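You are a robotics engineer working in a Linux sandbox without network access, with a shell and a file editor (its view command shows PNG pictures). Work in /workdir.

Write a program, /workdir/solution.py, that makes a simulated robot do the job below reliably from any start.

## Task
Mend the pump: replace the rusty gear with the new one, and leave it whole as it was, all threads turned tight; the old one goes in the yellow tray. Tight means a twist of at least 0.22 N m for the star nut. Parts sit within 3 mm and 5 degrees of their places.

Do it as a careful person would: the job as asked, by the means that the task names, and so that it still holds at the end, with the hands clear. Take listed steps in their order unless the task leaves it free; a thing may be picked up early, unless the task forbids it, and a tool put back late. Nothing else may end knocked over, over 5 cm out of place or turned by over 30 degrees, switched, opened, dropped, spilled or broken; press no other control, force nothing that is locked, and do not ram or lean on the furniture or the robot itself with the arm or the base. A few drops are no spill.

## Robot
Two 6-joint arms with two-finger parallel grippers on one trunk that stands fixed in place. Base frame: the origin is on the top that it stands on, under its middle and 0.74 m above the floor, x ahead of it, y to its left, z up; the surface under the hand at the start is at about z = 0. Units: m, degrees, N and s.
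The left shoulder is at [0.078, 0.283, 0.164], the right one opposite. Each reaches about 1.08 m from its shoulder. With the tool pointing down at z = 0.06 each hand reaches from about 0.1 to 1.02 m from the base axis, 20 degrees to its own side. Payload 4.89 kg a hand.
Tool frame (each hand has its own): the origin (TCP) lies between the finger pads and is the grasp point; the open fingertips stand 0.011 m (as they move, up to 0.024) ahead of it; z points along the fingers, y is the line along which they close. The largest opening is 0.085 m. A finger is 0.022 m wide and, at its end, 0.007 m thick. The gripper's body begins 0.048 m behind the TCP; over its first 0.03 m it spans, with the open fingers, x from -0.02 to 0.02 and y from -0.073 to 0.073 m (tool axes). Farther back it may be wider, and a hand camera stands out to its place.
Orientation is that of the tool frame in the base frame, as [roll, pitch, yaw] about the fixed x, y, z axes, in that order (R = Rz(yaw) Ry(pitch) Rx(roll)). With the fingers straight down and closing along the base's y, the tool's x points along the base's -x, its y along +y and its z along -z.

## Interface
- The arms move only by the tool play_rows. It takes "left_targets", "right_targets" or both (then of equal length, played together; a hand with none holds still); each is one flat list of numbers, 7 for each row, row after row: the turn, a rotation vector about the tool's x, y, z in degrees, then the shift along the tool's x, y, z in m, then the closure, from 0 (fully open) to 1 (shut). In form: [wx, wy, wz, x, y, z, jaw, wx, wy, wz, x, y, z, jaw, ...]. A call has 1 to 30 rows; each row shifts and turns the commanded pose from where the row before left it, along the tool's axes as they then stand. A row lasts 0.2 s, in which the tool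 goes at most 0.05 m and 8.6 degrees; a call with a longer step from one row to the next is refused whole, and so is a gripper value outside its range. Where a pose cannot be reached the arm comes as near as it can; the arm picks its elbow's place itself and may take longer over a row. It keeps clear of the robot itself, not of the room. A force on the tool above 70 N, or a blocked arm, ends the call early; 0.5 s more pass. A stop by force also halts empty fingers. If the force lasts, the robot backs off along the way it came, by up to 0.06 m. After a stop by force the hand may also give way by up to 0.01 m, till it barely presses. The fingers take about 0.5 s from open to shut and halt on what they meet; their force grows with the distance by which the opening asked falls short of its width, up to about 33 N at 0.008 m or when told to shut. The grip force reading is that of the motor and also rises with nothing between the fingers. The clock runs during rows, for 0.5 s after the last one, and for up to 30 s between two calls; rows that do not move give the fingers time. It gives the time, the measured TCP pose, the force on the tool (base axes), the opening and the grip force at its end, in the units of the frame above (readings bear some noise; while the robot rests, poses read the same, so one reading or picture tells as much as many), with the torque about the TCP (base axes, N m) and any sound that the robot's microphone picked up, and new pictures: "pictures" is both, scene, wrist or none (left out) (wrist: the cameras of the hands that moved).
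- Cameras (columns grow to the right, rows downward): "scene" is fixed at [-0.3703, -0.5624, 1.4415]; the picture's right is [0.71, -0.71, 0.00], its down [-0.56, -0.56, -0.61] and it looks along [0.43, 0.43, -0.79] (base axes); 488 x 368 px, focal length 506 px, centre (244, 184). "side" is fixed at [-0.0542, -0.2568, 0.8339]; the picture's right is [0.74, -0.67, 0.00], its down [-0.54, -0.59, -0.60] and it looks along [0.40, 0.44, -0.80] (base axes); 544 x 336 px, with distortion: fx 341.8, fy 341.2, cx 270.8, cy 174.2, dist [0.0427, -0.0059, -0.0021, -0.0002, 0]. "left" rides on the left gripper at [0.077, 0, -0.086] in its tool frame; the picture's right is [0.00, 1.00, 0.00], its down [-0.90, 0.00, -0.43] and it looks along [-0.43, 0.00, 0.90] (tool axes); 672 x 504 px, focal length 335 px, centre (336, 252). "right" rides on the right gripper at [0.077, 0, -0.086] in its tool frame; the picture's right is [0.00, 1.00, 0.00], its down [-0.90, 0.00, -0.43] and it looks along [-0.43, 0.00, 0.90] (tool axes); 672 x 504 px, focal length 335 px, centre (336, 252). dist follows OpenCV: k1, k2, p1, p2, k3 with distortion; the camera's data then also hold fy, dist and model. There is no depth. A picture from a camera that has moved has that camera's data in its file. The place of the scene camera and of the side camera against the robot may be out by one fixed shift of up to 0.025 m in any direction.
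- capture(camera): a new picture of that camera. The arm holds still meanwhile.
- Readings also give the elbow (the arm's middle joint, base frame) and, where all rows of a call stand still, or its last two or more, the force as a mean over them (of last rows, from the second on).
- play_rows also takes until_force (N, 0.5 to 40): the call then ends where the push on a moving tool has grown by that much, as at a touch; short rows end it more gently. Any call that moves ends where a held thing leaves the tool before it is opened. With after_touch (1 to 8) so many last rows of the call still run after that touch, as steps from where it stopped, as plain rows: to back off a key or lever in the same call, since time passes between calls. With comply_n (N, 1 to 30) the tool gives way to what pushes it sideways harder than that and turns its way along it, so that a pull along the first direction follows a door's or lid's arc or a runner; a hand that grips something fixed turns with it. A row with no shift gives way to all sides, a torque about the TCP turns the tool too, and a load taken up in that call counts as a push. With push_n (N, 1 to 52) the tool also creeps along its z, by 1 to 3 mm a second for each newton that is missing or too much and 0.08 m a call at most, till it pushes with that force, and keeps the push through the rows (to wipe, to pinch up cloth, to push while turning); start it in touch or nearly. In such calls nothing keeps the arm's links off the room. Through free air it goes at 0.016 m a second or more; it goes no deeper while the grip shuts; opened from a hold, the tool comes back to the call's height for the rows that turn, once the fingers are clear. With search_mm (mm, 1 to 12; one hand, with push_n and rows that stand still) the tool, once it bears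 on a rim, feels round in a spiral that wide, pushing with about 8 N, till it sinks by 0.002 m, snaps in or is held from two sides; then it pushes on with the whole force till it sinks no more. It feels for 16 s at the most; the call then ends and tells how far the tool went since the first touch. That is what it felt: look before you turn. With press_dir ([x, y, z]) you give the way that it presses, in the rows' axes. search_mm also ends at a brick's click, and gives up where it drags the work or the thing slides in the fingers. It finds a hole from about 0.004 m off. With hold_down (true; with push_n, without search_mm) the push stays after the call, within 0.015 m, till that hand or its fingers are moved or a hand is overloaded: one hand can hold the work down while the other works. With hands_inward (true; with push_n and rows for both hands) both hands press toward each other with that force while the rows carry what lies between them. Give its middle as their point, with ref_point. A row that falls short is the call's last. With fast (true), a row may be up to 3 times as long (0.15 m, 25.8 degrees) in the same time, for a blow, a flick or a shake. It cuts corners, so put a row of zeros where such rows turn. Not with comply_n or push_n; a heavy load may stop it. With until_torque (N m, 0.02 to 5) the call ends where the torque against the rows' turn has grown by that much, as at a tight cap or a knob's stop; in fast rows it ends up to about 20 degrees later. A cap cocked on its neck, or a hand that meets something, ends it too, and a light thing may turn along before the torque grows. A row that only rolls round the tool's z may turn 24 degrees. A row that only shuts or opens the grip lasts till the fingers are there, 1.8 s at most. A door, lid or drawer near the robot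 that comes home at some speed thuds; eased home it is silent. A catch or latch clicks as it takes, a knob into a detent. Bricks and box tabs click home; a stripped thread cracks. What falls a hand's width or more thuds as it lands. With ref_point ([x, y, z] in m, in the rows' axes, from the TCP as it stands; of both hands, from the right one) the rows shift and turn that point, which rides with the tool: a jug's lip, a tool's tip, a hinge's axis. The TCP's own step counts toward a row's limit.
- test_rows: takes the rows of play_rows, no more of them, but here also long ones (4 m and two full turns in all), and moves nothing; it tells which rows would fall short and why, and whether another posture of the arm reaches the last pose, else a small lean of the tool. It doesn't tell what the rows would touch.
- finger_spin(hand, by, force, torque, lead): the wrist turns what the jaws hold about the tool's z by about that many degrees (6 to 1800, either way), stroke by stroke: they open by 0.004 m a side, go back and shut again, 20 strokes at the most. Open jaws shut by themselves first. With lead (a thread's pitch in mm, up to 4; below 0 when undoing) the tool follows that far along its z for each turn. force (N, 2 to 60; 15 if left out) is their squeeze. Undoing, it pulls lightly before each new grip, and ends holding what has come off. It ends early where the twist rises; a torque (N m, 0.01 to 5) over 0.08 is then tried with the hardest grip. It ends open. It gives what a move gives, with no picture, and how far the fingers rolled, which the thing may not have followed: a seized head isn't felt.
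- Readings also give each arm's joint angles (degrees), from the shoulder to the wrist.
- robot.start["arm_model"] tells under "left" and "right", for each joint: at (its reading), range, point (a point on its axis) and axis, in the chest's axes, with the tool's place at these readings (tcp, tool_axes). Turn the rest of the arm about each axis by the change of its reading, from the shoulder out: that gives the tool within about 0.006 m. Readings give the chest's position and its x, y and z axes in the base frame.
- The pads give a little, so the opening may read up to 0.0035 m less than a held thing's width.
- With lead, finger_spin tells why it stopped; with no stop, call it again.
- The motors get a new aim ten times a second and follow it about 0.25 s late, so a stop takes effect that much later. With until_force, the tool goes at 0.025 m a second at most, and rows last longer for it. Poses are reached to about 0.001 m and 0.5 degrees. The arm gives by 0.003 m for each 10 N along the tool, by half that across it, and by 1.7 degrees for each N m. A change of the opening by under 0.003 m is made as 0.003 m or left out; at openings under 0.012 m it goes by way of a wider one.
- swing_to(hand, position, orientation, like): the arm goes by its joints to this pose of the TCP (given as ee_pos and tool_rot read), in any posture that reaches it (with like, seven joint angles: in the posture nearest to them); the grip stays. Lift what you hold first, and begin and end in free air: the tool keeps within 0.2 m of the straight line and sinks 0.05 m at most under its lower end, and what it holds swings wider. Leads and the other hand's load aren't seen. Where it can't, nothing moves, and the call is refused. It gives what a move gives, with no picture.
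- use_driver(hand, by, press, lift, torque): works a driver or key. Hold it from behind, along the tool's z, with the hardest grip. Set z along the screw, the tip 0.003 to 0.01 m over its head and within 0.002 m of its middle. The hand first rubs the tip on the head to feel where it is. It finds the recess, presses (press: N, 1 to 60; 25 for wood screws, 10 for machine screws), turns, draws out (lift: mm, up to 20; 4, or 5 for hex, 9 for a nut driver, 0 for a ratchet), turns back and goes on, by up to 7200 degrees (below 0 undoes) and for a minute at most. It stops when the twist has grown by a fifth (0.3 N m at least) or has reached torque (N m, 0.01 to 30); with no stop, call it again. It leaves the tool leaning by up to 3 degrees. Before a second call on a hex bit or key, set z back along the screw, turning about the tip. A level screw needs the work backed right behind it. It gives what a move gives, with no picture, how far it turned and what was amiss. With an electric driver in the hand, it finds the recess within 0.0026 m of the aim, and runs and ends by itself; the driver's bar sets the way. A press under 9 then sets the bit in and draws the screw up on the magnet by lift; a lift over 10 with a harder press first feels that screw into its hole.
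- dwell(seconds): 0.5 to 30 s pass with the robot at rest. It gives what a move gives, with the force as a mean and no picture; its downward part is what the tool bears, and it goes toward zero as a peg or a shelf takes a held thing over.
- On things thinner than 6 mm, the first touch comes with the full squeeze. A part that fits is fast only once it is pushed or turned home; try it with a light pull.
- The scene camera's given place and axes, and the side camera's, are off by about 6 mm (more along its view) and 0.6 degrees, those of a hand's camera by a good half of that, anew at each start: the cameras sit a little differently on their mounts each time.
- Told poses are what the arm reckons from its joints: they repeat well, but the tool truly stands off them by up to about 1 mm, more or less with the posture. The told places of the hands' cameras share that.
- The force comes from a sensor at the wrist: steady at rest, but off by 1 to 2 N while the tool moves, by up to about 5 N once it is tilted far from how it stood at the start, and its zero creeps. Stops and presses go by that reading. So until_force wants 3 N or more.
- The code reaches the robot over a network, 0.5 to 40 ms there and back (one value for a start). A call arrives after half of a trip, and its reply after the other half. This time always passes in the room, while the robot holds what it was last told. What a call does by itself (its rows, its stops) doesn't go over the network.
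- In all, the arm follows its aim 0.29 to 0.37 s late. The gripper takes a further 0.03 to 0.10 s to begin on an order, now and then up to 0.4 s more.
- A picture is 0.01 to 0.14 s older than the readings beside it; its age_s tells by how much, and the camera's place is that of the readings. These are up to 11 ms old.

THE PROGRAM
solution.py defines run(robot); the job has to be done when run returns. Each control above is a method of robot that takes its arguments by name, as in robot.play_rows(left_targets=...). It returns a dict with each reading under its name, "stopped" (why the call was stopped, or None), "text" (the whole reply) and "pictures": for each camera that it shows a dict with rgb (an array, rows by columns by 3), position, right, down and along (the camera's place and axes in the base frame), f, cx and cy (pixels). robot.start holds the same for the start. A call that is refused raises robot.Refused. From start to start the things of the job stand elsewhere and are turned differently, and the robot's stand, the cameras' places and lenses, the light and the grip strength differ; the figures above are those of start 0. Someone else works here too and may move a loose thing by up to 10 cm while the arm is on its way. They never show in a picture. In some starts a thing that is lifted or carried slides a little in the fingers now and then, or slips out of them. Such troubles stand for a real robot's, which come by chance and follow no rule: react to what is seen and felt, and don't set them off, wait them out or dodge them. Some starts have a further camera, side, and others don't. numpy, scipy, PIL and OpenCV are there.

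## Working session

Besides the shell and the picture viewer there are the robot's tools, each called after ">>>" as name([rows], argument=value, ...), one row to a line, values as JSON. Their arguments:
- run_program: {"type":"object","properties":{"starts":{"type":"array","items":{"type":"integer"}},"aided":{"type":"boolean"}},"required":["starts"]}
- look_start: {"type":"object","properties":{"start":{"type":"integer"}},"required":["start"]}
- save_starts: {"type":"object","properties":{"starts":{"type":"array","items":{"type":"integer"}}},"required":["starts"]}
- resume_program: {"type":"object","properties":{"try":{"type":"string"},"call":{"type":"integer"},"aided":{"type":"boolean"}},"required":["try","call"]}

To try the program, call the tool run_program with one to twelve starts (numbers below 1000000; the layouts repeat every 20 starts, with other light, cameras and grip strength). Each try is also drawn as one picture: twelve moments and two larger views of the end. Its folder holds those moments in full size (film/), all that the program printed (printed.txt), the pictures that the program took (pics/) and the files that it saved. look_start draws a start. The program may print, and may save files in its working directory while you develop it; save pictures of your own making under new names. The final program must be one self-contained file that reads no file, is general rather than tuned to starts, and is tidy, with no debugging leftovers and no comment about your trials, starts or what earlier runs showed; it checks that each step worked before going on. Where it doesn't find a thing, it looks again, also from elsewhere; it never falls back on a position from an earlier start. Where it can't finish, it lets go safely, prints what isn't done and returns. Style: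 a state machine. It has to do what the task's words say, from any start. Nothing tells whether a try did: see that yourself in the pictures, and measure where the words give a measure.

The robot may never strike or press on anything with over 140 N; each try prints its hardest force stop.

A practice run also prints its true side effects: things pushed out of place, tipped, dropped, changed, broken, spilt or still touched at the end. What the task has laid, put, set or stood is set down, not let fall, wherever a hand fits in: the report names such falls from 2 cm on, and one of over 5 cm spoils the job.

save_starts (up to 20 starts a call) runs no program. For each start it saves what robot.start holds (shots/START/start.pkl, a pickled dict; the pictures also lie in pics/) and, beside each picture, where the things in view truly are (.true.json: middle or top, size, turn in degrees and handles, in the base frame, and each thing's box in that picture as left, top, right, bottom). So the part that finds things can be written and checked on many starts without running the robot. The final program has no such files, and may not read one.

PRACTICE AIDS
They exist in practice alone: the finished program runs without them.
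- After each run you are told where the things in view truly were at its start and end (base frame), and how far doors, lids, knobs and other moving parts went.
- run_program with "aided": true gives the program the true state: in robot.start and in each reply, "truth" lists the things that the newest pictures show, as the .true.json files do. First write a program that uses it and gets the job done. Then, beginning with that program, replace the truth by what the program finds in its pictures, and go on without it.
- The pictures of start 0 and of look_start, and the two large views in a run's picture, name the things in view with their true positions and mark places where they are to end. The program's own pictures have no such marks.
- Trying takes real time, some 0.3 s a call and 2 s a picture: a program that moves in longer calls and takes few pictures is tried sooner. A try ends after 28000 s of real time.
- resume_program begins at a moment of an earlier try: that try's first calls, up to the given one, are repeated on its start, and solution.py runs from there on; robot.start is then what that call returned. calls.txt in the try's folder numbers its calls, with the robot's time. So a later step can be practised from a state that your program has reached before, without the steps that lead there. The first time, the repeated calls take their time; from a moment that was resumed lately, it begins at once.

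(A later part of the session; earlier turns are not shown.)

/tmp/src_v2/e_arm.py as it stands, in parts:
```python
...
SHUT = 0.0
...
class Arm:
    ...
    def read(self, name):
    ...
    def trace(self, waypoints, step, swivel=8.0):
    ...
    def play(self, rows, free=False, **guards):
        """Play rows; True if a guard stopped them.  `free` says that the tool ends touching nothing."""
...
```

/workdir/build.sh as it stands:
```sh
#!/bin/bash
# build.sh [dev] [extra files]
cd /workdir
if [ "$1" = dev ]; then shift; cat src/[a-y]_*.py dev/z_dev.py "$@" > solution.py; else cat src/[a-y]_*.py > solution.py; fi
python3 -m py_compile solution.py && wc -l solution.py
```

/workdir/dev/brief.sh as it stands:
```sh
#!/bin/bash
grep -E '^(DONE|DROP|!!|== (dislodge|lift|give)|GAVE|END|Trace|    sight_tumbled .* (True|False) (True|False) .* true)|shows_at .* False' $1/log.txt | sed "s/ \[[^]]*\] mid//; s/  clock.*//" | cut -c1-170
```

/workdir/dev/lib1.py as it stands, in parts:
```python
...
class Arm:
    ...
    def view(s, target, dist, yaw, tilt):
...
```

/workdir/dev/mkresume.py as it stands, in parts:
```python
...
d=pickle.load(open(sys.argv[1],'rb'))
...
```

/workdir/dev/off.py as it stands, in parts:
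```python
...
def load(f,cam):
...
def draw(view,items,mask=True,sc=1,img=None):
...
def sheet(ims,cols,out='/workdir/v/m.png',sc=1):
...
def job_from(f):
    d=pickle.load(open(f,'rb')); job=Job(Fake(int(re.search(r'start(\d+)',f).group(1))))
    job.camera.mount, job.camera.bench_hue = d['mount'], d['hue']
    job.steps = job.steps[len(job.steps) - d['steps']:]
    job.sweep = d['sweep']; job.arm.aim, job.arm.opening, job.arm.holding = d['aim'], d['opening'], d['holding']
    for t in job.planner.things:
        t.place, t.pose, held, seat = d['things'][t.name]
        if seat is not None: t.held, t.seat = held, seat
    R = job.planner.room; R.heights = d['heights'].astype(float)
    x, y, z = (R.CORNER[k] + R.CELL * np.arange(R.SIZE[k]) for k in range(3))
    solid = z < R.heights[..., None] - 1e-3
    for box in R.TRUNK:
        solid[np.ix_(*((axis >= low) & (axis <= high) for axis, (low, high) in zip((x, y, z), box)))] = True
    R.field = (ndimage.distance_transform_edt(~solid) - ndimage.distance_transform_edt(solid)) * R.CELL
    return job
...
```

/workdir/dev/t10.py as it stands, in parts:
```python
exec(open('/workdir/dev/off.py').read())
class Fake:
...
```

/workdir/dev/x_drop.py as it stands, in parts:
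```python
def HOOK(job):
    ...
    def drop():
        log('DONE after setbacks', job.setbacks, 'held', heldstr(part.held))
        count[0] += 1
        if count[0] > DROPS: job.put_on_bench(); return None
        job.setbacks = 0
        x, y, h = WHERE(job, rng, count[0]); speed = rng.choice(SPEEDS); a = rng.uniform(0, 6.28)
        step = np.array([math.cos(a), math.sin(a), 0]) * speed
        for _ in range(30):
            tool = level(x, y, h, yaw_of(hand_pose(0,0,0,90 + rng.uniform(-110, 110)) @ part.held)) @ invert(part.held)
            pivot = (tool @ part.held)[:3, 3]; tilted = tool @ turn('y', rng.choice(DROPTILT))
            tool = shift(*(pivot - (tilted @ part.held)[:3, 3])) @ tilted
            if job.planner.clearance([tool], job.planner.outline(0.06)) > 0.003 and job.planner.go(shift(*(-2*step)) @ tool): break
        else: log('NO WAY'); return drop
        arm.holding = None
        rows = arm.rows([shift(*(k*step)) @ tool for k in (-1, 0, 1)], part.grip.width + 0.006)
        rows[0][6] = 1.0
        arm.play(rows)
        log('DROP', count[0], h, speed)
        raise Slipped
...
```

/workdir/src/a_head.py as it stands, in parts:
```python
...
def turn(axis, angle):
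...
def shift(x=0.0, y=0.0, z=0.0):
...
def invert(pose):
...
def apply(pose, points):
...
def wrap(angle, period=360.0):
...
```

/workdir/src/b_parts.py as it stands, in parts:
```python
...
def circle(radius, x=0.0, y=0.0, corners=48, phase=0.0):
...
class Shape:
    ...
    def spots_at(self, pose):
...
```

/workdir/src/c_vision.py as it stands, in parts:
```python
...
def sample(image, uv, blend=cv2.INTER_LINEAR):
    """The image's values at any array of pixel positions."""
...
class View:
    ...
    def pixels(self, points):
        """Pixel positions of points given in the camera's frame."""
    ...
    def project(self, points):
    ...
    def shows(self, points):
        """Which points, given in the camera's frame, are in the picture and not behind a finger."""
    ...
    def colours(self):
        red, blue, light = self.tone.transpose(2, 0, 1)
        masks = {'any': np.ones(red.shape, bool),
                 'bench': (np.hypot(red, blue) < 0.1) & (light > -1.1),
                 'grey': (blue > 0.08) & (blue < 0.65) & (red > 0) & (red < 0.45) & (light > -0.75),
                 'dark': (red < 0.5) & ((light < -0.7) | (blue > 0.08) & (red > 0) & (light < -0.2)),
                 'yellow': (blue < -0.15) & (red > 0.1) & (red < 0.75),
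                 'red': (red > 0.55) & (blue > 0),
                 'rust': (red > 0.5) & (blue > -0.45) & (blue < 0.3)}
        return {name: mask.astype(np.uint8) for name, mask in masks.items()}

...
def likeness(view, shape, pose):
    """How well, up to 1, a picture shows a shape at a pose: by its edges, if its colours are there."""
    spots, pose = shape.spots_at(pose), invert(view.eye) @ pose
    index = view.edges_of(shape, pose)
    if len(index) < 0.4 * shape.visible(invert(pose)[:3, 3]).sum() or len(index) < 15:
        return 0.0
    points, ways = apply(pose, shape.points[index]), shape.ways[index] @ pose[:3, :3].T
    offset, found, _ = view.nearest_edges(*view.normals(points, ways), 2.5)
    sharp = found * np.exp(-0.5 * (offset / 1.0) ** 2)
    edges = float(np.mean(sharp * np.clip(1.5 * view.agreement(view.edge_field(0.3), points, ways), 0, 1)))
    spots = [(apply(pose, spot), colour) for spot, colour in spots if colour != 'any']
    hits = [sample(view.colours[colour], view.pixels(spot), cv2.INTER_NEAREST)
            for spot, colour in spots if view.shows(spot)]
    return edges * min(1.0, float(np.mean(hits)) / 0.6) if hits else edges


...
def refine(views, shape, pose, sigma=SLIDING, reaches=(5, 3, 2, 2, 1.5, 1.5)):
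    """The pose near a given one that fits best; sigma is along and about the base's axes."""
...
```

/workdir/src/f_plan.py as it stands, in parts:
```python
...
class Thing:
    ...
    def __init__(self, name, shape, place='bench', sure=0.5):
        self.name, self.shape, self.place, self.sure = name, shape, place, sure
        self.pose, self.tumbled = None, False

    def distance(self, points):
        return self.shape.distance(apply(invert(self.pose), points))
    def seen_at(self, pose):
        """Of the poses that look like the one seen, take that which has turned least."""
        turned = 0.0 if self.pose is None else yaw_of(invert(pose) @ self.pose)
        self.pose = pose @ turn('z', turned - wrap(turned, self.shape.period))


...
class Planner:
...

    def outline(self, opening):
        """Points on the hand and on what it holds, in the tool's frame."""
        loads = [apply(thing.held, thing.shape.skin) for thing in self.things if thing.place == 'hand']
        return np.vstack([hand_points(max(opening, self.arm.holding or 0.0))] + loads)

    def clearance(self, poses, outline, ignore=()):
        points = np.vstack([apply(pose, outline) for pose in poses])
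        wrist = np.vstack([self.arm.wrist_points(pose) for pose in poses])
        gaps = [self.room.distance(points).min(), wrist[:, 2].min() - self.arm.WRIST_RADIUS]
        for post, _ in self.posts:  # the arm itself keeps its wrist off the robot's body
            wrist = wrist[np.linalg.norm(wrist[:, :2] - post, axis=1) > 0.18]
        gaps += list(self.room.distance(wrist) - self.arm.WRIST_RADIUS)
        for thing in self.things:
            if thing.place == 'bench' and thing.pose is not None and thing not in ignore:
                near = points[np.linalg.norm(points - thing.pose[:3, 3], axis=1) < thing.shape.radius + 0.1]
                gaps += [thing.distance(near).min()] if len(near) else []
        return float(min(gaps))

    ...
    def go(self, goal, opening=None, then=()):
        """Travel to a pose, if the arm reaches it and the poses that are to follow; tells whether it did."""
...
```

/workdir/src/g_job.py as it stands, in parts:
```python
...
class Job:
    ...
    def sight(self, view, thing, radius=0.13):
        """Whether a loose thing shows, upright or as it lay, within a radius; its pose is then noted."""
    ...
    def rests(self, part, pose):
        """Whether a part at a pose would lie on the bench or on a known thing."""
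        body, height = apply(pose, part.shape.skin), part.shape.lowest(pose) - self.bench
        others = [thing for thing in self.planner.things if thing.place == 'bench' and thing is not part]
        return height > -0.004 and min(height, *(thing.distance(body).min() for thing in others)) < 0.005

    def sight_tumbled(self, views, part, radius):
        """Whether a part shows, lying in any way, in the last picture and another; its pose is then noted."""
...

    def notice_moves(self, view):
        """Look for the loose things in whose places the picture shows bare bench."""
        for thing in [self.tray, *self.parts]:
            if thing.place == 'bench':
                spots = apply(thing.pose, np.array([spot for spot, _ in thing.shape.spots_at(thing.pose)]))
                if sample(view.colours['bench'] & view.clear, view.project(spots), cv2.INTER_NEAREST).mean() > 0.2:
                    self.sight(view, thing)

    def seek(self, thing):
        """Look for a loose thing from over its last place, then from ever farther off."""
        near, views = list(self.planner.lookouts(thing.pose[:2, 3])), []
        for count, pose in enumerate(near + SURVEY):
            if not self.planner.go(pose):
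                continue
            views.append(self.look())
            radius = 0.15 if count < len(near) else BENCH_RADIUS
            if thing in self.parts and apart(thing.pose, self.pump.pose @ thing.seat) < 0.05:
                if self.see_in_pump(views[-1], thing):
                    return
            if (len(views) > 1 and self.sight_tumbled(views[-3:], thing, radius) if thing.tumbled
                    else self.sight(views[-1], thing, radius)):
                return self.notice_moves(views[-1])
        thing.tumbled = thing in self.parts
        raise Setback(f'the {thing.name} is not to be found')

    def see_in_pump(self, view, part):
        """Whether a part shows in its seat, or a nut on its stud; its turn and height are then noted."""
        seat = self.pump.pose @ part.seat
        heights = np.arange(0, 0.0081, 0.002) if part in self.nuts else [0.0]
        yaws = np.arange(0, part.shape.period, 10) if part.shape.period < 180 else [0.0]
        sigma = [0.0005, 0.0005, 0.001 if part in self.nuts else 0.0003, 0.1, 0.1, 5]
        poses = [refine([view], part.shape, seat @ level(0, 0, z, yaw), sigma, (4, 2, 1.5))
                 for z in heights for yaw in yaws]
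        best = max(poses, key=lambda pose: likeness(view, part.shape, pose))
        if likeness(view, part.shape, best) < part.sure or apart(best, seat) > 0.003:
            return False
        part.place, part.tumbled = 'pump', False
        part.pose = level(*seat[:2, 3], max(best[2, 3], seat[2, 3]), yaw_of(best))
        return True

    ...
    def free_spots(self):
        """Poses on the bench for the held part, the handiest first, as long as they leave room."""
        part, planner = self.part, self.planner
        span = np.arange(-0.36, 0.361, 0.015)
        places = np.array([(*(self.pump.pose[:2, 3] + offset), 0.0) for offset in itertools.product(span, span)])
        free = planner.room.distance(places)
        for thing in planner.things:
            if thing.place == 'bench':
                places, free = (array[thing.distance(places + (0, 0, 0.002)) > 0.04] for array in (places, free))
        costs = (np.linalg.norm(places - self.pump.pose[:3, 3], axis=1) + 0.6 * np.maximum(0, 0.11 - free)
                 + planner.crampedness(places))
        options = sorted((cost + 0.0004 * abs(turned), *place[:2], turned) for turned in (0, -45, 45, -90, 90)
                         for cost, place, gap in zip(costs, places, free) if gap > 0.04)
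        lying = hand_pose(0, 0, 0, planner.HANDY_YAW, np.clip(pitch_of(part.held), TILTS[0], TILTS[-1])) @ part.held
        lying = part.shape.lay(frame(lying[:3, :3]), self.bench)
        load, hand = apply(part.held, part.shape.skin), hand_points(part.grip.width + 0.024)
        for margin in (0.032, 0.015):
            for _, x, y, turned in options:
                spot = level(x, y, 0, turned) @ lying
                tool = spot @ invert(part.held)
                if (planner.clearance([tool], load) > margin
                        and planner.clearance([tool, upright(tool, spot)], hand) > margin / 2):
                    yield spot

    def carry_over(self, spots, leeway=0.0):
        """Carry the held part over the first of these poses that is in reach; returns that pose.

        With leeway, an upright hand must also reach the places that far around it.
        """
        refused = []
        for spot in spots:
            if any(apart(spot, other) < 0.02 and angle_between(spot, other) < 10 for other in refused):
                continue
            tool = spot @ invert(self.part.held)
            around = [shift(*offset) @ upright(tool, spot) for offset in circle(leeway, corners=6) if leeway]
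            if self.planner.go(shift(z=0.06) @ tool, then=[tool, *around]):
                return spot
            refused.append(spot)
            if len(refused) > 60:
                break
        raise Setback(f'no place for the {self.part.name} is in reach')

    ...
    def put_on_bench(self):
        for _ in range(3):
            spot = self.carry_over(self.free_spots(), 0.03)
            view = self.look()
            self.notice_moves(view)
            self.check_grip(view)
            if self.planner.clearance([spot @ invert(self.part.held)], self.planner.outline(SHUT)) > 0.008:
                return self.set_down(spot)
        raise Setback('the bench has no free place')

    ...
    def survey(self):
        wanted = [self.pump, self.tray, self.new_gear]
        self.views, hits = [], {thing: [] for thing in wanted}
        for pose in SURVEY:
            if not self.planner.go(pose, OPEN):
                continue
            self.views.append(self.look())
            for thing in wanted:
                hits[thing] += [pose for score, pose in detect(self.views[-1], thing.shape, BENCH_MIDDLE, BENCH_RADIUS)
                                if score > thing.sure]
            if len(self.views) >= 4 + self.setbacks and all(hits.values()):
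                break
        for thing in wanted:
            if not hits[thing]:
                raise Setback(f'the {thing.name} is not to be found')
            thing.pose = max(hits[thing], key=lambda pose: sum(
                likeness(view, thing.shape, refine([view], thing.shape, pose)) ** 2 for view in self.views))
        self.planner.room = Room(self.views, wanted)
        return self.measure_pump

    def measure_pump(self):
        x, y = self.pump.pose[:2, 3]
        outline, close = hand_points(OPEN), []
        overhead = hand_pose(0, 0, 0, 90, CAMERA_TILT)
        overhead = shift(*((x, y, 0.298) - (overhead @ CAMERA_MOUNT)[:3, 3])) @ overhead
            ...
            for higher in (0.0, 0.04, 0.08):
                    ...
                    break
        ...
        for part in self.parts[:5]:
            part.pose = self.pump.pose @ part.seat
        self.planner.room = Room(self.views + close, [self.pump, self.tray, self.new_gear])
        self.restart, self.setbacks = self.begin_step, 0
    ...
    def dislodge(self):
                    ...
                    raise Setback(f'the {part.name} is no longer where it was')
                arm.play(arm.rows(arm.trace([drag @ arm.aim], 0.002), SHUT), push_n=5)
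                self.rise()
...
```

```bash
cd /workdir/dev; cat > t20.py <<'E'
from off import *
run='/workdir/runs/030_start47'
job=job_from(glob.glob(run+'/st254_*.pk')[0])
part=job.old_gear; ims=[]
for n,pose in ((24,None),(28,part.pose),(23,None)):
    v=load(run+'/v%03d.pkl'%n,job.camera)
    if pose is None: pose=v.tool@job_from(glob.glob(run+'/st235_*.pk')[0]).old_gear.held
    c=v.project(apply(pose,np.array([0,0,part.shape.height/2]))).astype(int); R=70
    im=draw(v,[(part.shape,pose)],sc=3); raw=cv2.resize(v.rgb,None,fx=3,fy=3,interpolation=cv2.INTER_CUBIC)
    hits=[]
    for s,col in part.shape.spots_at(pose):
        u=v.project(apply(pose,s)); hit=sample(v.colours[col],u,cv2.INTER_NEAREST); hits.append([bool(v.shows(apply(invert(v.eye)@pose,s)))]+[round(float(t),2) for t in sample(v.tone,u)]); cv2.circle(im,tuple((u*3).astype(int)),4,(0,255,0) if hit else (0,0,255),-1)
    print(n,'%.2f'%likeness(v,part.shape,pose),hits)
    for i in (im,raw): ims.append(i[3*(c[1]-R):3*(c[1]+R),3*(c[0]-R):3*(c[0]+R)])
sheet(ims[::2]+ims[1::2],3)
E
python3 t20.py
```

```text
24 0.45 [[True, 0.5, -0.01, -0.93], [True, 0.52, -0.02, -1.01], [False, 0.26, 0.03, -1.03], [False, 0.24, 0.01, -1.36], [True, 0.51, -0.02, -0.95], [True, 0.2, 0.05, -1.2], [True, 0.26, 0.02, -0.99]]
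28 0.20 [[True, 0.49, -0.03, -0.91], [True, 0.52, -0.02, -0.97], [False, 0.11, 0.11, -0.94], [False, 0.27, 0.03, -1.32], [True, 0.5, -0.02, -0.92], [True, 0.25, 0.06, -1.21], [True, 0.16, 0.09, -1.13]]
23 0.67 [[True, 0.51, 0.0, -0.9], [True, 0.54, -0.0, -1.03], [False, 0.27, 0.06, -0.99], [False, 0.29, 0.02, -1.4], [True, 0.52, 0.01, -0.9], [True, 0.21, 0.1, -1.13], [True, 0.27, 0.07, -0.95]]
```

View /workdir/v/m.png

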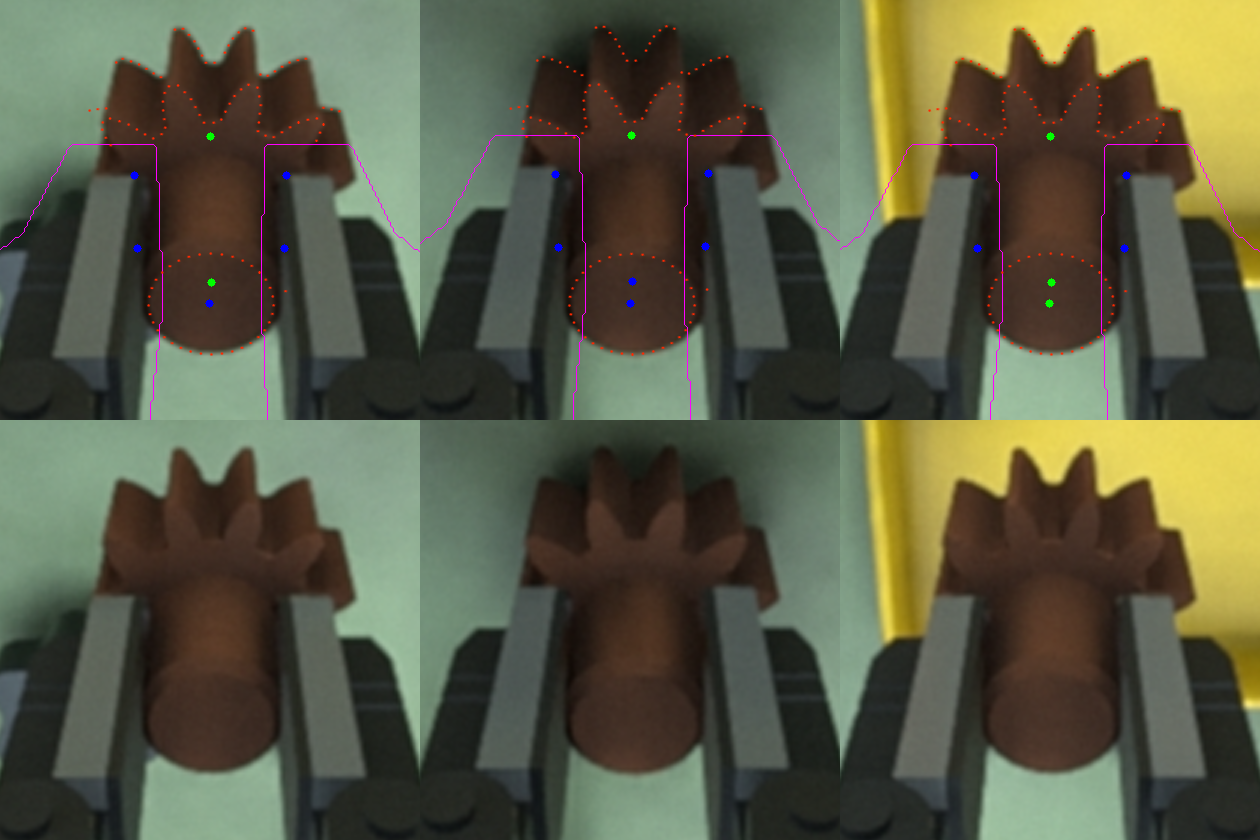

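```bash
cd /workdir; python3 - <<'E'
p='src/c_vision.py'; s=open(p).read()
s=s.replace("'rust': (red > 0.5) & (blue > -0.45) & (blue < 0.3)}","'rust': (red > 0.38) & (red > blue + 0.3) & (blue > -0.45) & (blue < 0.3)}")
s=s.replace('''    spots = [(apply(pose, spot), colour) for spot, colour in spots if colour != 'any']
    hits = [sample(view.colours[colour], view.pixels(spot), cv2.INTER_NEAREST)
            for spot, colour in spots if view.shows(spot)]
''','''    spots = [(view.pixels(apply(pose, spot)), colour) for spot, colour in spots if colour != 'any']
    hits = [sample(view.colours[colour], uv, cv2.INTER_NEAREST)
            for uv, colour in spots if sample(view.clear, uv, cv2.INTER_NEAREST)]
''')
open(p,'w').write(s)
p='src/g_job.py'; s=open(p).read()
s=s.replace("if self.planner.go(shift(z=0.06) @ tool, then=[tool, *around]):","if self.planner.go(shift(z=0.06) @ tool, then=[shift(z=-0.012) @ tool, *around]):")
open(p,'w').write(s)
E
cd dev; python3 t20.py | cut -c1-20; grep -n "table\|bench" /workdir/runs/030_start47/calls.txt | head -3; cat > t21.py <<'E'
# tones of the rusty gear's spots in all the views where the truth lists it
from off import *
rows=[]
for run in sorted(glob.glob('/workdir/runs/030_*'))+sorted(glob.glob('/workdir/runs/019_*')):
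    if not glob.glob(run+'/st*_inspect.pk'): continue
    job=job_from(glob.glob(run+'/st*_inspect.pk')[0]); vals=[]
    for f in sorted(glob.glob(run+'/v*.pkl')):
        v=load(f,job.camera)
        for t in v.truth:
            if t['name']=='rusty gear' and 'centre' in t and t['centre'][2]<0.03 and v.width>0.03:
                p=np.array(t['centre'])+(0,0,0.02)
                uv=v.project(p)
                if sample(v.clear,uv,cv2.INTER_NEAREST): vals.append(sample(v.tone,uv))
    if vals: vals=np.array(vals); print(run[-7:],len(vals),vals.min(0),vals.max(0))
E
python3 t21.py
```

```text
24 0.68 [[True, 0.5,
28 0.60 [[True, 0.49
23 0.67 [[True, 0.51
start33 3 [ 0.6  -0.12 -0.31] [ 0.61 -0.11 -0.3 ]
start34 4 [ 0.59 -0.12 -0.4 ] [ 0.6  -0.1  -0.31]
start36 3 [ 0.59 -0.11 -0.39] [ 0.6  -0.1  -0.38]
start37 4 [ 0.59 -0.12 -0.44] [ 0.6  -0.11 -0.33]
start38 3 [ 0.58 -0.12 -0.32] [ 0.59 -0.11 -0.31]
start39 4 [ 0.6  -0.12 -0.33] [ 0.61 -0.11 -0.25]
start40 5 [ 0.58 -0.13 -0.41] [ 0.59 -0.11 -0.34]
start42 3 [ 0.6  -0.12 -0.39] [ 0.6  -0.1  -0.37]
start43 4 [ 0.59 -0.12 -0.34] [ 0.6  -0.11 -0.21]
start46 7 [ 0.58 -0.13 -0.46] [ 0.58 -0.12 -0.33]
start47 9 [ 0.55 -0.13 -0.59] [ 0.59 -0.09 -0.3 ]
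start50 6 [ 0.58 -0.13 -0.59] [ 0.61 -0.07 -0.34]
start21 3 [ 0.59 -0.12 -0.36] [ 0.6  -0.1  -0.31]
start23 6 [ 0.59 -0.13 -0.37] [ 0.6  -0.11 -0.24]
start24 8 [ 0.58 -0.13 -0.49] [ 0.6  -0.11 -0.29]
start25 8 [ 0.59 -0.13 -0.41] [ 0.6  -0.1  -0.28]
start26 5 [ 0.59 -0.13 -0.49] [ 0.6  -0.11 -0.35]
start27 5 [ 0.59 -0.12 -0.46] [ 0.6  -0.11 -0.32]
start28 4 [ 0.59 -0.12 -0.44] [ 0.61 -0.11 -0.32]
start29 4 [ 0.6  -0.12 -0.35] [ 0.61 -0.1  -0.3 ]
start30 3 [ 0.6  -0.12 -0.37] [ 0.61 -0.1  -0.34]
start31 3 [ 0.6  -0.11 -0.36] [ 0.6  -0.1  -0.35]
```

```bash
cd /workdir; ls runs | wc -l; for d in runs/0[01]*_* runs/030_*; do [ -f $d/printed.txt ] && grep -H -i "slip" $d/printed.txt | cut -c6-140; done; grep -B8 -A3 'Slipped' runs/030_start36/log.txt | cut -c1-190; grep -B8 -A3 'Slipped' runs/030_start47/log.txt | cut -c1-190
```

```text
85
014_start3/printed.txt:lift: the bearing plate slipped out of the fingers
016_start19/printed.txt:fit: the bearing plate slipped out of the fingers
016_start9/printed.txt:park: the bearing plate slipped out of the fingers
019_start26/printed.txt:lift: the bearing plate slipped out of the fingers
019_start26/printed.txt:recover: the new gear slipped out of the fingers
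030_start33/printed.txt:offer_nut: the front star nut slipped out of the fingers
030_start36/printed.txt:park: the cover slipped out of the fingers
030_start47/printed.txt:offer_nut: the rear star nut slipped out of the fingers
== lift ('take off', 'cover')  clock 301 real 466 cpu 37 call 156
    play 9 {'until_force': 25} [194.7 149.8 124.1  90.    0.2] e [-0.3  0.1 -0. ] F [-0.2 -0.2 -3.5] Mz -0.01 w 58.0  
== park ('take off', 'cover')  clock 304 real 470 cpu 37 call 157
    play 13  [345.4 -60.   83.1  90.    0.2] e [ 0.2 -0.1  0.3] F [-0.6 -0.3 -3.1] Mz 0.02 w 58.0  
  look 17 [345.4 -60.   83.1  90.    0.2] w 58.0
    in hand 0.88 [ -0.7   0.  -23.3 180.    0.2] -> [ -0.4   0.2 -27.8 180.    0.2]
    play 9 {'until_force': 4} [345.6 -60.1  39.4  90.    0.4] e [ 0.2 -0.1  0.1] F [-0.3  0.2 -3.1] Mz 0.01 w 58.0  
    play 11 {'until_force': 4} [346.3 -59.8  38.8  90.    0.1] e [ 0.9  0.2 -0. ] F [-0.5  0.   7.7] Mz -0.01 w 48.0 row 4 (right hand): the force on the tool changed by as much as  
!!  Slipped  [346.3 -59.8  38.8 -90.  179.9]
== recover ('take off', 'cover')  clock 313 real 484 cpu 39 call 162
    play 1  [346.5 -59.6  41.5  90.    0.1] e [1.1 0.4 2.7] F [-0.1  0.   0.3] Mz -0.01 w 65.7  
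    play 4  [345.3 -59.9 128.9  90.    0.3] e [-0.1  0.1 -0. ] F [-0.6 -0.2  0.1] Mz 0.00 w 65.7  
  look 59 [191.  -64.4  34.2  90.3   0.2] w 59.6
    shows_at rear star nut True [190.7 -64.7   0.1  90.4   0. ] 0.85 true [0.19, -0.065, 0.011] 150.0 0
    play 1  [191.1 -64.3  34.3  90.3   0.2] e [0.1 0.3 0.5] F [ 0.2  0.2 -0.1] Mz -0.01 w 35.7  
  look 60 [191.1 -64.3  34.3  90.3   0.2] w 35.7
    shows_at rear star nut True [191.2 -64.4   0.1  90.3   0. ] 0.75 true [0.191, -0.065, 0.011] 150.0 0
== lift ('fit', 'rear star nut')  clock 660 real 998 cpu 66 call 422
== offer_nut ('fit', 'rear star nut')  clock 660 real 998 cpu 66 call 422
    play 21  [185.7 -43.8 150.1 101.5   0.5] e [0. 0. 0.] F [ 1.  -0.1  0.1] Mz 0.02 w 0.0 row 6 (right hand): the held thing left the tool; the commanded  
!!  Slipped  [185.7 -43.8 150.1 124.1 179.5]
== recover ('fit', 'rear star nut')  clock 662 real 1001 cpu 66 call 424
    play 1  [185.6 -43.7 150.  101.5   0.5] e [-0.1  0.1 -0.1] F [ 0.5 -0.4  0.3] Mz 0.01 w 18.1  
    play 2  [185.9 -43.9 155.2 101.5   0.5] e [ 0.1 -0.   0. ] F [-0.1  0.2 -0.6] Mz 0.00 w 18.1  
```

```bash
cd /workdir; ls runs/030_start34/st*_{fit,park,discard,offer_nut}.pk; sed -i 's/rng.uniform(-110, 110)/rng.uniform(-SWING, SWING)/' dev/x_drop.py; cat > dev/x_par.py <<'E'
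SEED=1; DROPS=5; DROPTILT=[0]; SPEEDS=[0, 0.015, 0.03]; SWING=30
def WHERE(job, rng, k):
    a, r = rng.uniform(0, 6.28), rng.uniform(0.0, 0.09)
    return job.pump.pose[0, 3] + r * math.cos(a), job.pump.pose[1, 3] + r * math.sin(a), 0.115
E
grep -n '^== fit' runs/030_start34/log.txt
```

```text
runs/030_start34/st087_park.pk
runs/030_start34/st145_park.pk
runs/030_start34/st162_park.pk
runs/030_start34/st178_park.pk
runs/030_start34/st195_discard.pk
runs/030_start34/st217_fit.pk
runs/030_start34/st237_fit.pk
runs/030_start34/st256_fit.pk
runs/030_start34/st275_offer_nut.pk
runs/030_start34/st354_offer_nut.pk
251:== fit ('fit', 'new gear')  clock 401 real 575 cpu 47 call 217
279:== fit ('fit', 'bearing plate')  clock 429 real 611 cpu 49 call 237
307:== fit ('fit', 'cover')  clock 454 real 641 cpu 50 call 256
```

```bash
cd /workdir; python3 dev/mkresume.py runs/030_start34/st237_fit.pk; ./build.sh dev dev/x_resume.py dev/x_par.py dev/x_drop.py
```

```text
237 fit
1807 solution.py
```

>>> resume_program(try="030_start34", call=237, aided=true)

```text
start 34: the program ran to its end; ended at 777 s after 131 calls; force stops 0; side effects: none; picture: runs/031_start34/film.png
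truly, at the start (base frame, m): new gear middle [0.094, -0.044, 0.02], turned 167.0 degrees; bearing plate middle [0.245, 0.1, 0.055], turned -90.0 degrees; pump cover middle [0.245, 0.1, 0.069], turned -90.0 degrees; star nut middle [0.245, 0.151, 0.089], turned -90.0 degrees; star nut middle [0.245, 0.049, 0.089], turned -90.0 degrees; yellow tray top [0.283, -0.158, 0.004], turned 76.0 degrees; repair tool box lid middle [0.589, -0.33, 0.167], turned to -0.0 degrees (shut 0.0, open 105.0); leaflet middle [0.483, 0.118, 0.133], turned -89.0 degrees; repair tool box middle [0.59, -0.33, 0.062], turned -90.0 degrees; worn parts tray middle [0.283, -0.158, 0.013], turned 76.0 degrees
truly, at the end (base frame, m): drive gear middle [0.245, 0.118, 0.063], turned -90.0 degrees; new gear middle [0.245, 0.082, 0.05], turned 135.0 degrees; bearing plate middle [0.167, 0.088, 0.005], turned -101.0 degrees; pump cover middle [0.095, 0.19, 0.009], turned -136.0 degrees; star nut middle [0.072, 0.099, 0.015], turned -103.0 degrees; star nut middle [0.2, -0.036, 0.011], turned -30.0 degrees; yellow tray top [0.283, -0.158, 0.004], turned 76.0 degrees; leaflet middle [0.483, 0.118, 0.133], turned -89.0 degrees; worn parts tray middle [0.283, -0.158, 0.013], turned 76.0 degrees
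truly, parts that move: repair tool box lid turns from 0 (shut) to 105 (open) degrees: -0 at the start, -0 to -0 on the way, -0 at the end
drop: the bearing plate slipped out of the fingers
reach: the fingers cannot get at the bearing plate
reach: the fingers cannot get at the bearing plate
reach: the fingers cannot get at the bearing plate
reach: the fingers cannot get at the bearing plate
reach: the fingers cannot get at the bearing plate
reach: the fingers cannot get at the bearing plate
reach: the fingers cannot get at the bearing plate
```

```bash
cd /workdir; dev/brief.sh runs/031_start34; grep -v 'out of reach' runs/031_start34/log.txt | head -50 | cut -c1-190
```

```text
DONE after setbacks 0 held [   0.5    0.   -20.2 -179.9    0. ]
DROP 1 0.115 0.0
    sight_tumbled bearing plate True False [158.1 101.2   3.6] true [0.158, 0.101, 0.005] -101.0 0
    shows_at rear star nut False [140.1 115.1  -1.   -0.7   0. ] 0.00 true [0.072, 0.099, 0.015] -103.0 51
!!  Setback the fingers cannot get at the bearing plate [159.8  93.9 199.6  -0.1 179.8]
    sight_tumbled bearing plate True False [158.2 101.3   3.7] true [0.158, 0.101, 0.005] -101.0 0
== dislodge ('fit', 'bearing plate')
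    sight_tumbled bearing plate True False [163.7  93.2   3.7] true [0.164, 0.093, 0.005] -101.0 0
    shows_at rear star nut False [140.1 115.1  -1.   -0.7   0. ] 0.00 true [0.072, 0.099, 0.015] -103.0 51
!!  Setback the fingers cannot get at the bearing plate [158.  101.4 199.9  89.8 179.9]
    sight_tumbled bearing plate True False [163.8  93.2   3.8] true [0.164, 0.093, 0.005] -101.0 0
    shows_at rear star nut False [140.1 115.1  -1.   -0.7   0. ] 0.00 true [0.072, 0.099, 0.015] -103.0 51
== dislodge ('fit', 'bearing plate')
    sight_tumbled bearing plate True False [165.3 117.3   4. ] true [0.165, 0.117, 0.005] -101.0 0
    shows_at rear star nut False [140.1 115.1  -1.   -0.7   0. ] 0.00 true [0.072, 0.099, 0.015] -103.0 51
!!  Setback the fingers cannot get at the bearing plate [ 163.5   93.6  199.8 -112.7  179.6]
    sight_tumbled bearing plate True False [165.5 117.4   3.7] true [0.165, 0.117, 0.005] -101.0 0
    shows_at rear star nut False [140.1 115.1  -1.   -0.7   0. ] 0.00 true [0.072, 0.099, 0.015] -103.0 51
== dislodge ('fit', 'bearing plate')
    sight_tumbled bearing plate True False [166.1  95.3   3.5] true [0.166, 0.095, 0.005] -101.0 0
    shows_at rear star nut False [140.1 115.1  -1.   -0.7   0. ] 0.00 true [0.072, 0.099, 0.015] -103.0 51
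!!  Setback the fingers cannot get at the bearing plate [165.2 117.5 200.4   0.1 179.7]
    sight_tumbled bearing plate True False [166.   95.3   3.6] true [0.166, 0.095, 0.005] -101.0 0
    shows_at rear star nut False [140.1 115.1  -1.   -0.7   0. ] 0.00 true [0.072, 0.099, 0.015] -103.0 51
== dislodge ('fit', 'bearing plate')
    sight_tumbled bearing plate True False [166.9 123.5   3.9] true [0.167, 0.123, 0.005] -101.0 0
    shows_at rear star nut False [140.1 115.1  -1.   -0.7   0. ] 0.00 true [0.072, 0.099, 0.015] -103.0 51
!!  Setback the fingers cannot get at the bearing plate [166.3  95.4 199.4 -37.2 179.7]
    sight_tumbled bearing plate True False [166.9 123.5   3.5] true [0.167, 0.123, 0.005] -101.0 0
    shows_at rear star nut False [140.1 115.1  -1.   -0.7   0. ] 0.00 true [0.072, 0.099, 0.015] -103.0 51
== dislodge ('fit', 'bearing plate')
    sight_tumbled bearing plate True False [167.2 113.1   3.7] true [0.167, 0.113, 0.005] -101.0 0
    shows_at rear star nut False [140.1 115.1  -1.   -0.7   0. ] 0.00 true [0.072, 0.099, 0.015] -103.0 51
!!  Setback the fingers cannot get at the bearing plate [166.6 124.1 200.   -0.2 179.8]
    sight_tumbled bearing plate True False [167.1 113.1   3.7] true [0.167, 0.113, 0.005] -101.0 0
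    shows_at rear star nut False [140.1 115.1  -1.   -0.7   0. ] 0.00 true [0.072, 0.099, 0.015] -103.0 51
== dislodge ('fit', 'bearing plate')
    sight_tumbled bearing plate True False [166.9  87.8   3.8] true [0.167, 0.088, 0.005] -101.0 0
    shows_at rear star nut False [140.1 115.1  -1.   -0.7   0. ] 0.00 true [0.072, 0.099, 0.015] -103.0 51
!!  Setback the fingers cannot get at the bearing plate [167.3 113.3 200.1  90.2 179.7]
GAVE UP
END real 1010 cpu 163 clock 777
DONE after setbacks 0 held [   0.5    0.   -20.2 -179.9    0. ]
    play 14  [159.7  93.5 134.8  78.7   0.2] e [-0.   0.1 -0.2] F [-1.3 -0.1 -4.8] Mz 0.02 w 58.1  
    play 3  [159.6  93.5 134.8  78.7   0.4] e [-0.   0.3 -0.4] F [-0.7  0.3 -0.3] Mz 0.01 w 63.6  
DROP 1 0.115 0.0
== recover ('fit', 'bearing plate')  clock 439 real 536 cpu 6 call 3
    play 2  [159.7  93.5 139.8  78.7   0.4] e [ 0.1  0.2 -0.2] F [-1.   0.2  0. ] Mz 0.01 w 63.6  
    play 1  [159.7  93.5 139.8  78.7   0.4] e [ 0.1  0.2 -0.2] F [-1.1  0.2  0.3] Mz 0.01 w 84.7  
== find ('fit', 'bearing plate')  clock 442 real 538 cpu 6 call 5
    play 5  [159.6  93.9 169.1  89.9   0.2] e [-0.1 -0.1 -0.6] F [-0.7 -0.1 -0.1] Mz 0.00 w 84.7  
  look 1 [159.6  93.9 169.1  89.9   0.2] w 84.7
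    play 15  [159.8  93.9 199.6 179.9   0.2] e [ 0.  -0.2 -0.3] F [-0.7 -0.3 -0.3] Mz 0.02 w 84.7  
  look 2 [159.8  93.9 199.6 179.9   0.2] w 84.7
    tumbled 10s 0.93 [ 158.  101.   -2. -101.    1.] | 0.93 [158. 101.  -2.  79.   1.] | 0.92 [158. 101.  -2.  79.   1.] | 0.48 [154. 103.  -2.  79.  30.]
    sight_tumbled bearing plate True False [ 158.1  101.2   -1.4 -101.1    0. ] mid [158.1 101.2   3.6] true [0.158, 0.101, 0.005] -101.0 0
    shows_at rear star nut False [140.1 115.1  -1.   -0.7   0. ] 0.00 true [0.072, 0.099, 0.015] -103.0 51
    sight rear star nut False [140.1 115.1  -1.   -0.7   0. ] 0.00 true [0.072, 0.099, 0.015] -103.0 51
== reach ('fit', 'bearing plate')  clock 447 real 558 cpu 17 call 11
!!  Setback the fingers cannot get at the bearing plate [159.8  93.9 199.6  -0.1 179.8]
== recover ('fit', 'bearing plate')  clock 447 real 558 cpu 17 call 11
    play 2  [159.7  94.1 204.9 179.8   0.2] e [-0. -0. -0.] F [-0.8  0.1 -0.4] Mz 0.00 w 84.7  
    play 1  [159.7  94.  204.8 179.8   0.2] e [-0.  -0.1 -0.1] F [-1.   0.1 -0.5] Mz 0.00 w 84.7  
== find ('fit', 'bearing plate')  clock 460 real 570 cpu 17 call 13
    play 15  [157.8 100.9 169.9  90.1   0.1] e [-0.3 -0.3 -0.1] F [-0.4  0.3  0.2] Mz 0.02 w 84.4  
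  look 3 [157.8 100.9 169.9  90.1   0.1] w 84.4
    play 15  [157.9 100.8 199.9 179.9   0.1] e [-0.2 -0.4 -0.1] F [-0.9 -0.3 -0.5] Mz 0.01 w 84.7  
  look 4 [157.9 100.8 199.9 179.9   0.1] w 84.7
    tumbled 10s 0.92 [158. 101.  -1.  79.   1.] | 0.92 [ 158.  101.   -1. -101.    1.] | 0.92 [158. 101.  -1.  79.   1.] | 0.90 [159. 101.  -0.  79.   2.]
    sight_tumbled bearing plate True False [ 158.2  101.3   -1.3 -101.1    0. ] mid [158.2 101.3   3.7] true [0.158, 0.101, 0.005] -101.0 0
== dislodge ('fit', 'bearing plate')  clock 468 real 591 cpu 27 call 19
    play 29  [158.1 100.3  47.5  -0.    0.2] e [-0.1 -0.7 -0.1] F [-0.7  0.   0.3] Mz 0.01 w 0.0  
    play 8 {'until_force': 4} [158.3 100.7  33.6   0.1   0.2] e [ 0.1 -0.5 -0. ] F [-0.7  0.1  0.4] Mz 0.01 w 0.0 row 8 (right hand): the force on the tool changed by as much as  
    play 23 {'push_n': 5} [180.8  62.2  34.    0.    0. ] e [0. 0. 0.] F [-2.8  2.1  3.3] Mz -0.01 w 0.0  
    play 4  [180.9  61.4 137.7   0.    0.1] e [ 0.1 -0.3 -0.1] F [-0.3 -0.3 -0.4] Mz 0.00 w 0.0  
    play 1  [180.9  61.4 137.6   0.    0. ] e [ 0.1 -0.3 -0.2] F [-0.5 -0.2 -0.7] Mz 0.00 w 84.7  
== find ('fit', 'bearing plate')  clock 496 real 628 cpu 28 call 25
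    play 15  [158.  101.2 170.1  89.9   0.2] e [-0.1 -0.1  0.1] F [-0.8 -0.2 -0.2] Mz 0.00 w 84.7  
  look 5 [158.  101.2 170.1  89.9   0.2] w 84.7
    play 15  [158.  101.4 199.9 179.8   0.1] e [-0.1  0.  -0.1] F [-0.9  0.2 -0.1] Mz 0.01 w 84.7  
  look 6 [158.  101.4 199.9 179.8   0.1] w 84.7
    tumbled 10s 0.91 [ 164.   93.   -1. -101.    1.] | 0.91 [164.  93.  -1.  79.   1.] | 0.90 [164.  93.  -1.  79.   1.] | 0.59 [165.  92.   4.  78.   5.]
    sight_tumbled bearing plate True False [ 163.7   93.2   -1.3 -100.9    0. ] mid [163.7  93.2   3.7] true [0.164, 0.093, 0.005] -101.0 0
    shows_at rear star nut False [140.1 115.1  -1.   -0.7   0. ] 0.00 true [0.072, 0.099, 0.015] -103.0 51
    sight rear star nut False [140.1 115.1  -1.   -0.7   0. ] 0.00 true [0.072, 0.099, 0.015] -103.0 51
== reach ('fit', 'bearing plate')  clock 504 real 648 cpu 39 call 31
!!  Setback the fingers cannot get at the bearing plate [158.  101.4 199.9  89.8 179.9]
== recover ('fit', 'bearing plate')  clock 504 real 648 cpu 40 call 31
    play 2  [158.3 101.4 204.9 179.8   0.1] e [ 0.1  0.  -0. ] F [-0.6  0.  -0.2] Mz 0.00 w 84.7  
    play 1  [158.3 101.4 204.8 179.8   0.1] e [ 0.1  0.  -0.1] F [-0.5  0.  -0.4] Mz 0.00 w 84.7  
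== find ('fit', 'bearing plate')  clock 517 real 655 cpu 40 call 33
    play 15  [163.7  93.5 170.1  89.9   0.1] e [0.  0.2 0.1] F [-0.6  0.3  0.5] Mz 0.02 w 84.7  
```

View /workdir/runs/031_start34/film.png

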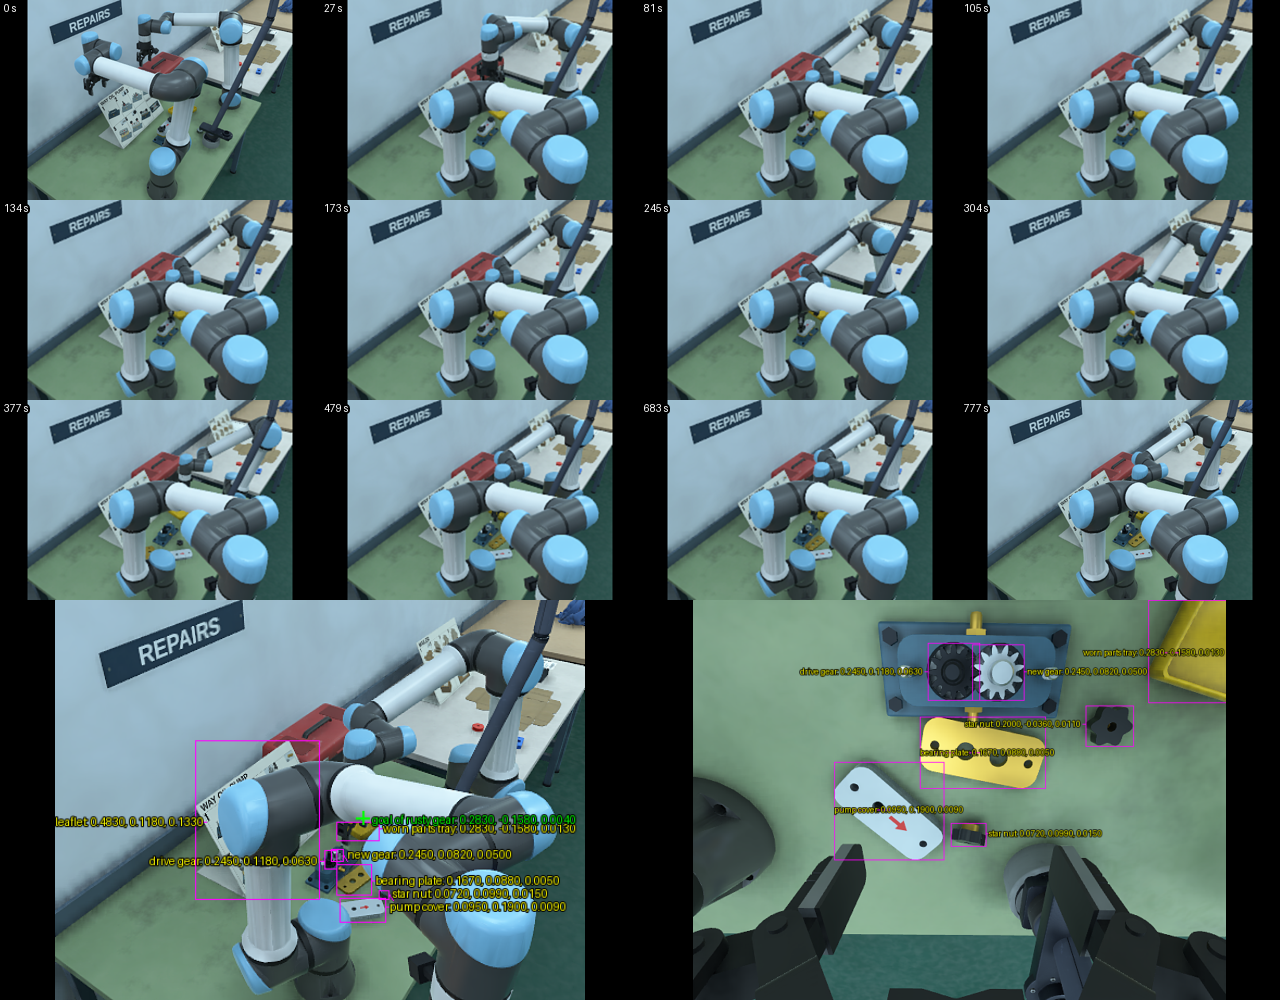

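```bash
cd /workdir; grep -n "place == 'bench'" src/*.py; python3 - <<'E'
p='src/f_plan.py'; s=open(p).read()
s=s.replace('''        self.pose, self.tumbled = None, False

    def distance''','''        self.pose, self.tumbled, self.lost = None, False, True

    def distance''')
s=s.replace('''        self.pose = pose @ turn('z', turned - wrap(turned, self.shape.period))
''','''        self.pose, self.lost = pose @ turn('z', turned - wrap(turned, self.shape.period)), False
''')
s=s.replace('''    def outline(self, opening):''','''    def obstacles(self, ignore=()):
        return [thing for thing in self.things if thing.place == 'bench' and not thing.lost and thing not in ignore]

    def outline(self, opening):''')
s=s.replace('''        for thing in self.things:
            if thing.place == 'bench' and thing.pose is not None and thing not in ignore:
                near = points[np.linalg.norm(points - thing.pose[:3, 3], axis=1) < thing.shape.radius + 0.1]
                gaps += [thing.distance(near).min()] if len(near) else []
''','''        for thing in self.obstacles(ignore):
            near = points[np.linalg.norm(points - thing.pose[:3, 3], axis=1) < thing.shape.radius + 0.1]
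            gaps += [thing.distance(near).min()] if len(near) else []
''')
open(p,'w').write(s)
p='src/g_job.py'; s=open(p).read()
s=s.replace('''        others = [thing for thing in self.planner.things if thing.place == 'bench' and thing is not part]
        return height > -0.004 and min(height, *(thing.distance(body).min() for thing in others)) < 0.005
''','''        gaps = [thing.distance(body).min() for thing in self.planner.obstacles([part])]
        return height > -0.004 and min([height] + gaps) < 0.005
''')
old=s[s.index("    def notice_moves"):s.index("    def seek(")]
new='''    def notice_moves(self, views, newcomer=None):
        """Look for the loose things whose places show bare in the last picture, or are taken by a newcomer."""
        view = views[-1]
        for thing in self.planner.obstacles([self.pump, newcomer]):
            spots = apply(thing.pose, np.array([spot for spot, _ in thing.shape.spots_at(thing.pose)]))
            bare = sample(view.colours['bench'] & view.clear, view.project(spots), cv2.INTER_NEAREST).mean()
            ousted = newcomer in self.parts and thing.distance(apply(newcomer.pose, newcomer.shape.skin)).min() < -0.003
            if (bare > 0.2 or ousted) and not self.sight(view, thing) and (bare > 0.6 or ousted):
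                thing.lost, thing.tumbled = True, thing in self.parts
                if thing.tumbled and len(views) > 1:
                    self.sight_tumbled(views, thing, 0.15)

'''
s=s.replace(old,new)
s=s.replace("return self.notice_moves(views[-1])","return self.notice_moves(views[-3:], thing)")
s=s.replace("            self.notice_moves(view)\n","            self.notice_moves([view])\n")
s=s.replace('''        for thing in planner.things:
            if thing.place == 'bench':
                places, free = (array[thing.distance(places + (0, 0, 0.002)) > 0.04] for array in (places, free))
''','''        for thing in planner.obstacles():
            places, free = (array[thing.distance(places + (0, 0, 0.002)) > 0.04] for array in (places, free))
''')
s=s.replace('''            thing.pose = max(hits[thing], key=lambda pose: sum(
                likeness(view, thing.shape, refine([view], thing.shape, pose)) ** 2 for view in self.views))
''','''            thing.seen_at(max(hits[thing], key=lambda pose: sum(
                likeness(view, thing.shape, refine([view], thing.shape, pose)) ** 2 for view in self.views)))
''')
s=s.replace("            part.pose = self.pump.pose @ part.seat\n","            part.seen_at(self.pump.pose @ part.seat)\n")
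s=s.replace("0.002), SHUT), push_n=5)","0.002), SHUT), push_n=12 if part.shape.radius > 0.05 else 5)")
open(p,'w').write(s)
for p in ('dev/off.py','dev/mkresume.py'):
    s=open(p).read()
    s=s.replace("t.place, t.pose, held, seat = d['things'][t.name]","t.place, t.pose, held, seat = d['things'][t.name]; t.lost = False")
    open(p,'w').write(s)
E
grep -n "lost" src/*.py; awk 'length>120{print FILENAME": "FNR": "length}' src/*.py
```

```text
src/f_plan.py:90:            if thing.place == 'bench' and thing.pose is not None and thing not in ignore:
src/g_job.py:109:        others = [thing for thing in self.planner.things if thing.place == 'bench' and thing is not part]
src/g_job.py:129:            if thing.place == 'bench':
src/g_job.py:197:            if thing.place == 'bench':
src/f_plan.py:9:        self.pose, self.tumbled, self.lost = None, False, True
src/f_plan.py:17:        self.pose, self.lost = pose @ turn('z', turned - wrap(turned, self.shape.period)), False
src/f_plan.py:78:        return [thing for thing in self.things if thing.place == 'bench' and not thing.lost and thing not in ignore]
src/g_job.py:134:                thing.lost, thing.tumbled = True, thing in self.parts
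src/g_job.py: 413: 122
```

```bash
cd /workdir; python3 - <<'E'
p='src/g_job.py'; s=open(p).read()
s=s.replace("part.place, part.tumbled = 'pump', False","part.place, part.tumbled, part.lost = 'pump', False, False")
s=s.replace('''                arm.play(arm.rows(arm.trace([drag @ arm.aim], 0.002), SHUT), push_n=12 if part.shape.radius > 0.05 else 5)
''','''                push = 12 if part in (self.plate, self.cover) else 5
                arm.play(arm.rows(arm.trace([drag @ arm.aim], 0.002), SHUT), push_n=push)
''')
open(p,'w').write(s)
E
python3 dev/mkresume.py runs/030_start34/st237_fit.pk; ./build.sh dev dev/x_resume.py dev/x_par.py dev/x_drop.py
```

```text
237 fit
1813 solution.py
```

>>> resume_program(try="030_start34", call=237, aided=true)

```text
start 34: the program ran to its end; ended at 892 s after 190 calls; force stops 0; side effects: none; picture: runs/032_start34/film.png
truly, at the start (base frame, m): new gear middle [0.094, -0.044, 0.02], turned 167.0 degrees; bearing plate middle [0.245, 0.1, 0.055], turned -90.0 degrees; pump cover middle [0.245, 0.1, 0.069], turned -90.0 degrees; star nut middle [0.245, 0.151, 0.089], turned -90.0 degrees; star nut middle [0.245, 0.049, 0.089], turned -90.0 degrees; yellow tray top [0.283, -0.158, 0.004], turned 76.0 degrees; repair tool box lid middle [0.589, -0.33, 0.167], turned to -0.0 degrees (shut 0.0, open 105.0); leaflet middle [0.483, 0.118, 0.133], turned -89.0 degrees; repair tool box middle [0.59, -0.33, 0.062], turned -90.0 degrees; worn parts tray middle [0.283, -0.158, 0.013], turned 76.0 degrees
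truly, at the end (base frame, m): drive gear middle [0.245, 0.118, 0.063], turned -90.0 degrees; new gear middle [0.245, 0.082, 0.05], turned 135.0 degrees; bearing plate middle [0.164, 0.081, 0.005], turned -97.0 degrees; pump cover middle [0.095, 0.19, 0.009], turned -136.0 degrees; star nut middle [0.099, 0.122, 0.011], turned 23.0 degrees; star nut middle [0.2, -0.036, 0.011], turned -30.0 degrees; rusty gear middle [0.283, -0.159, 0.024], turned -75.0 degrees; yellow tray top [0.283, -0.158, 0.004], turned 76.0 degrees; leaflet middle [0.483, 0.118, 0.133], turned -89.0 degrees; worn parts tray middle [0.283, -0.158, 0.013], turned 76.0 degrees
truly, parts that move: repair tool box lid turns from 0 (shut) to 105 (open) degrees: -0 at the start, -0 to -0 on the way, -0 at the end
drop: the bearing plate slipped out of the fingers
reach: the fingers cannot get at the bearing plate
drop: the bearing plate slipped out of the fingers
reach: the fingers cannot get at the bearing plate
reach: the fingers cannot get at the bearing plate
reach: the fingers cannot get at the bearing plate
reach: the fingers cannot get at the bearing plate
reach: the fingers cannot get at the bearing plate
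reach: the fingers cannot get at the bearing plate
reach: the fingers cannot get at the bearing plate
```

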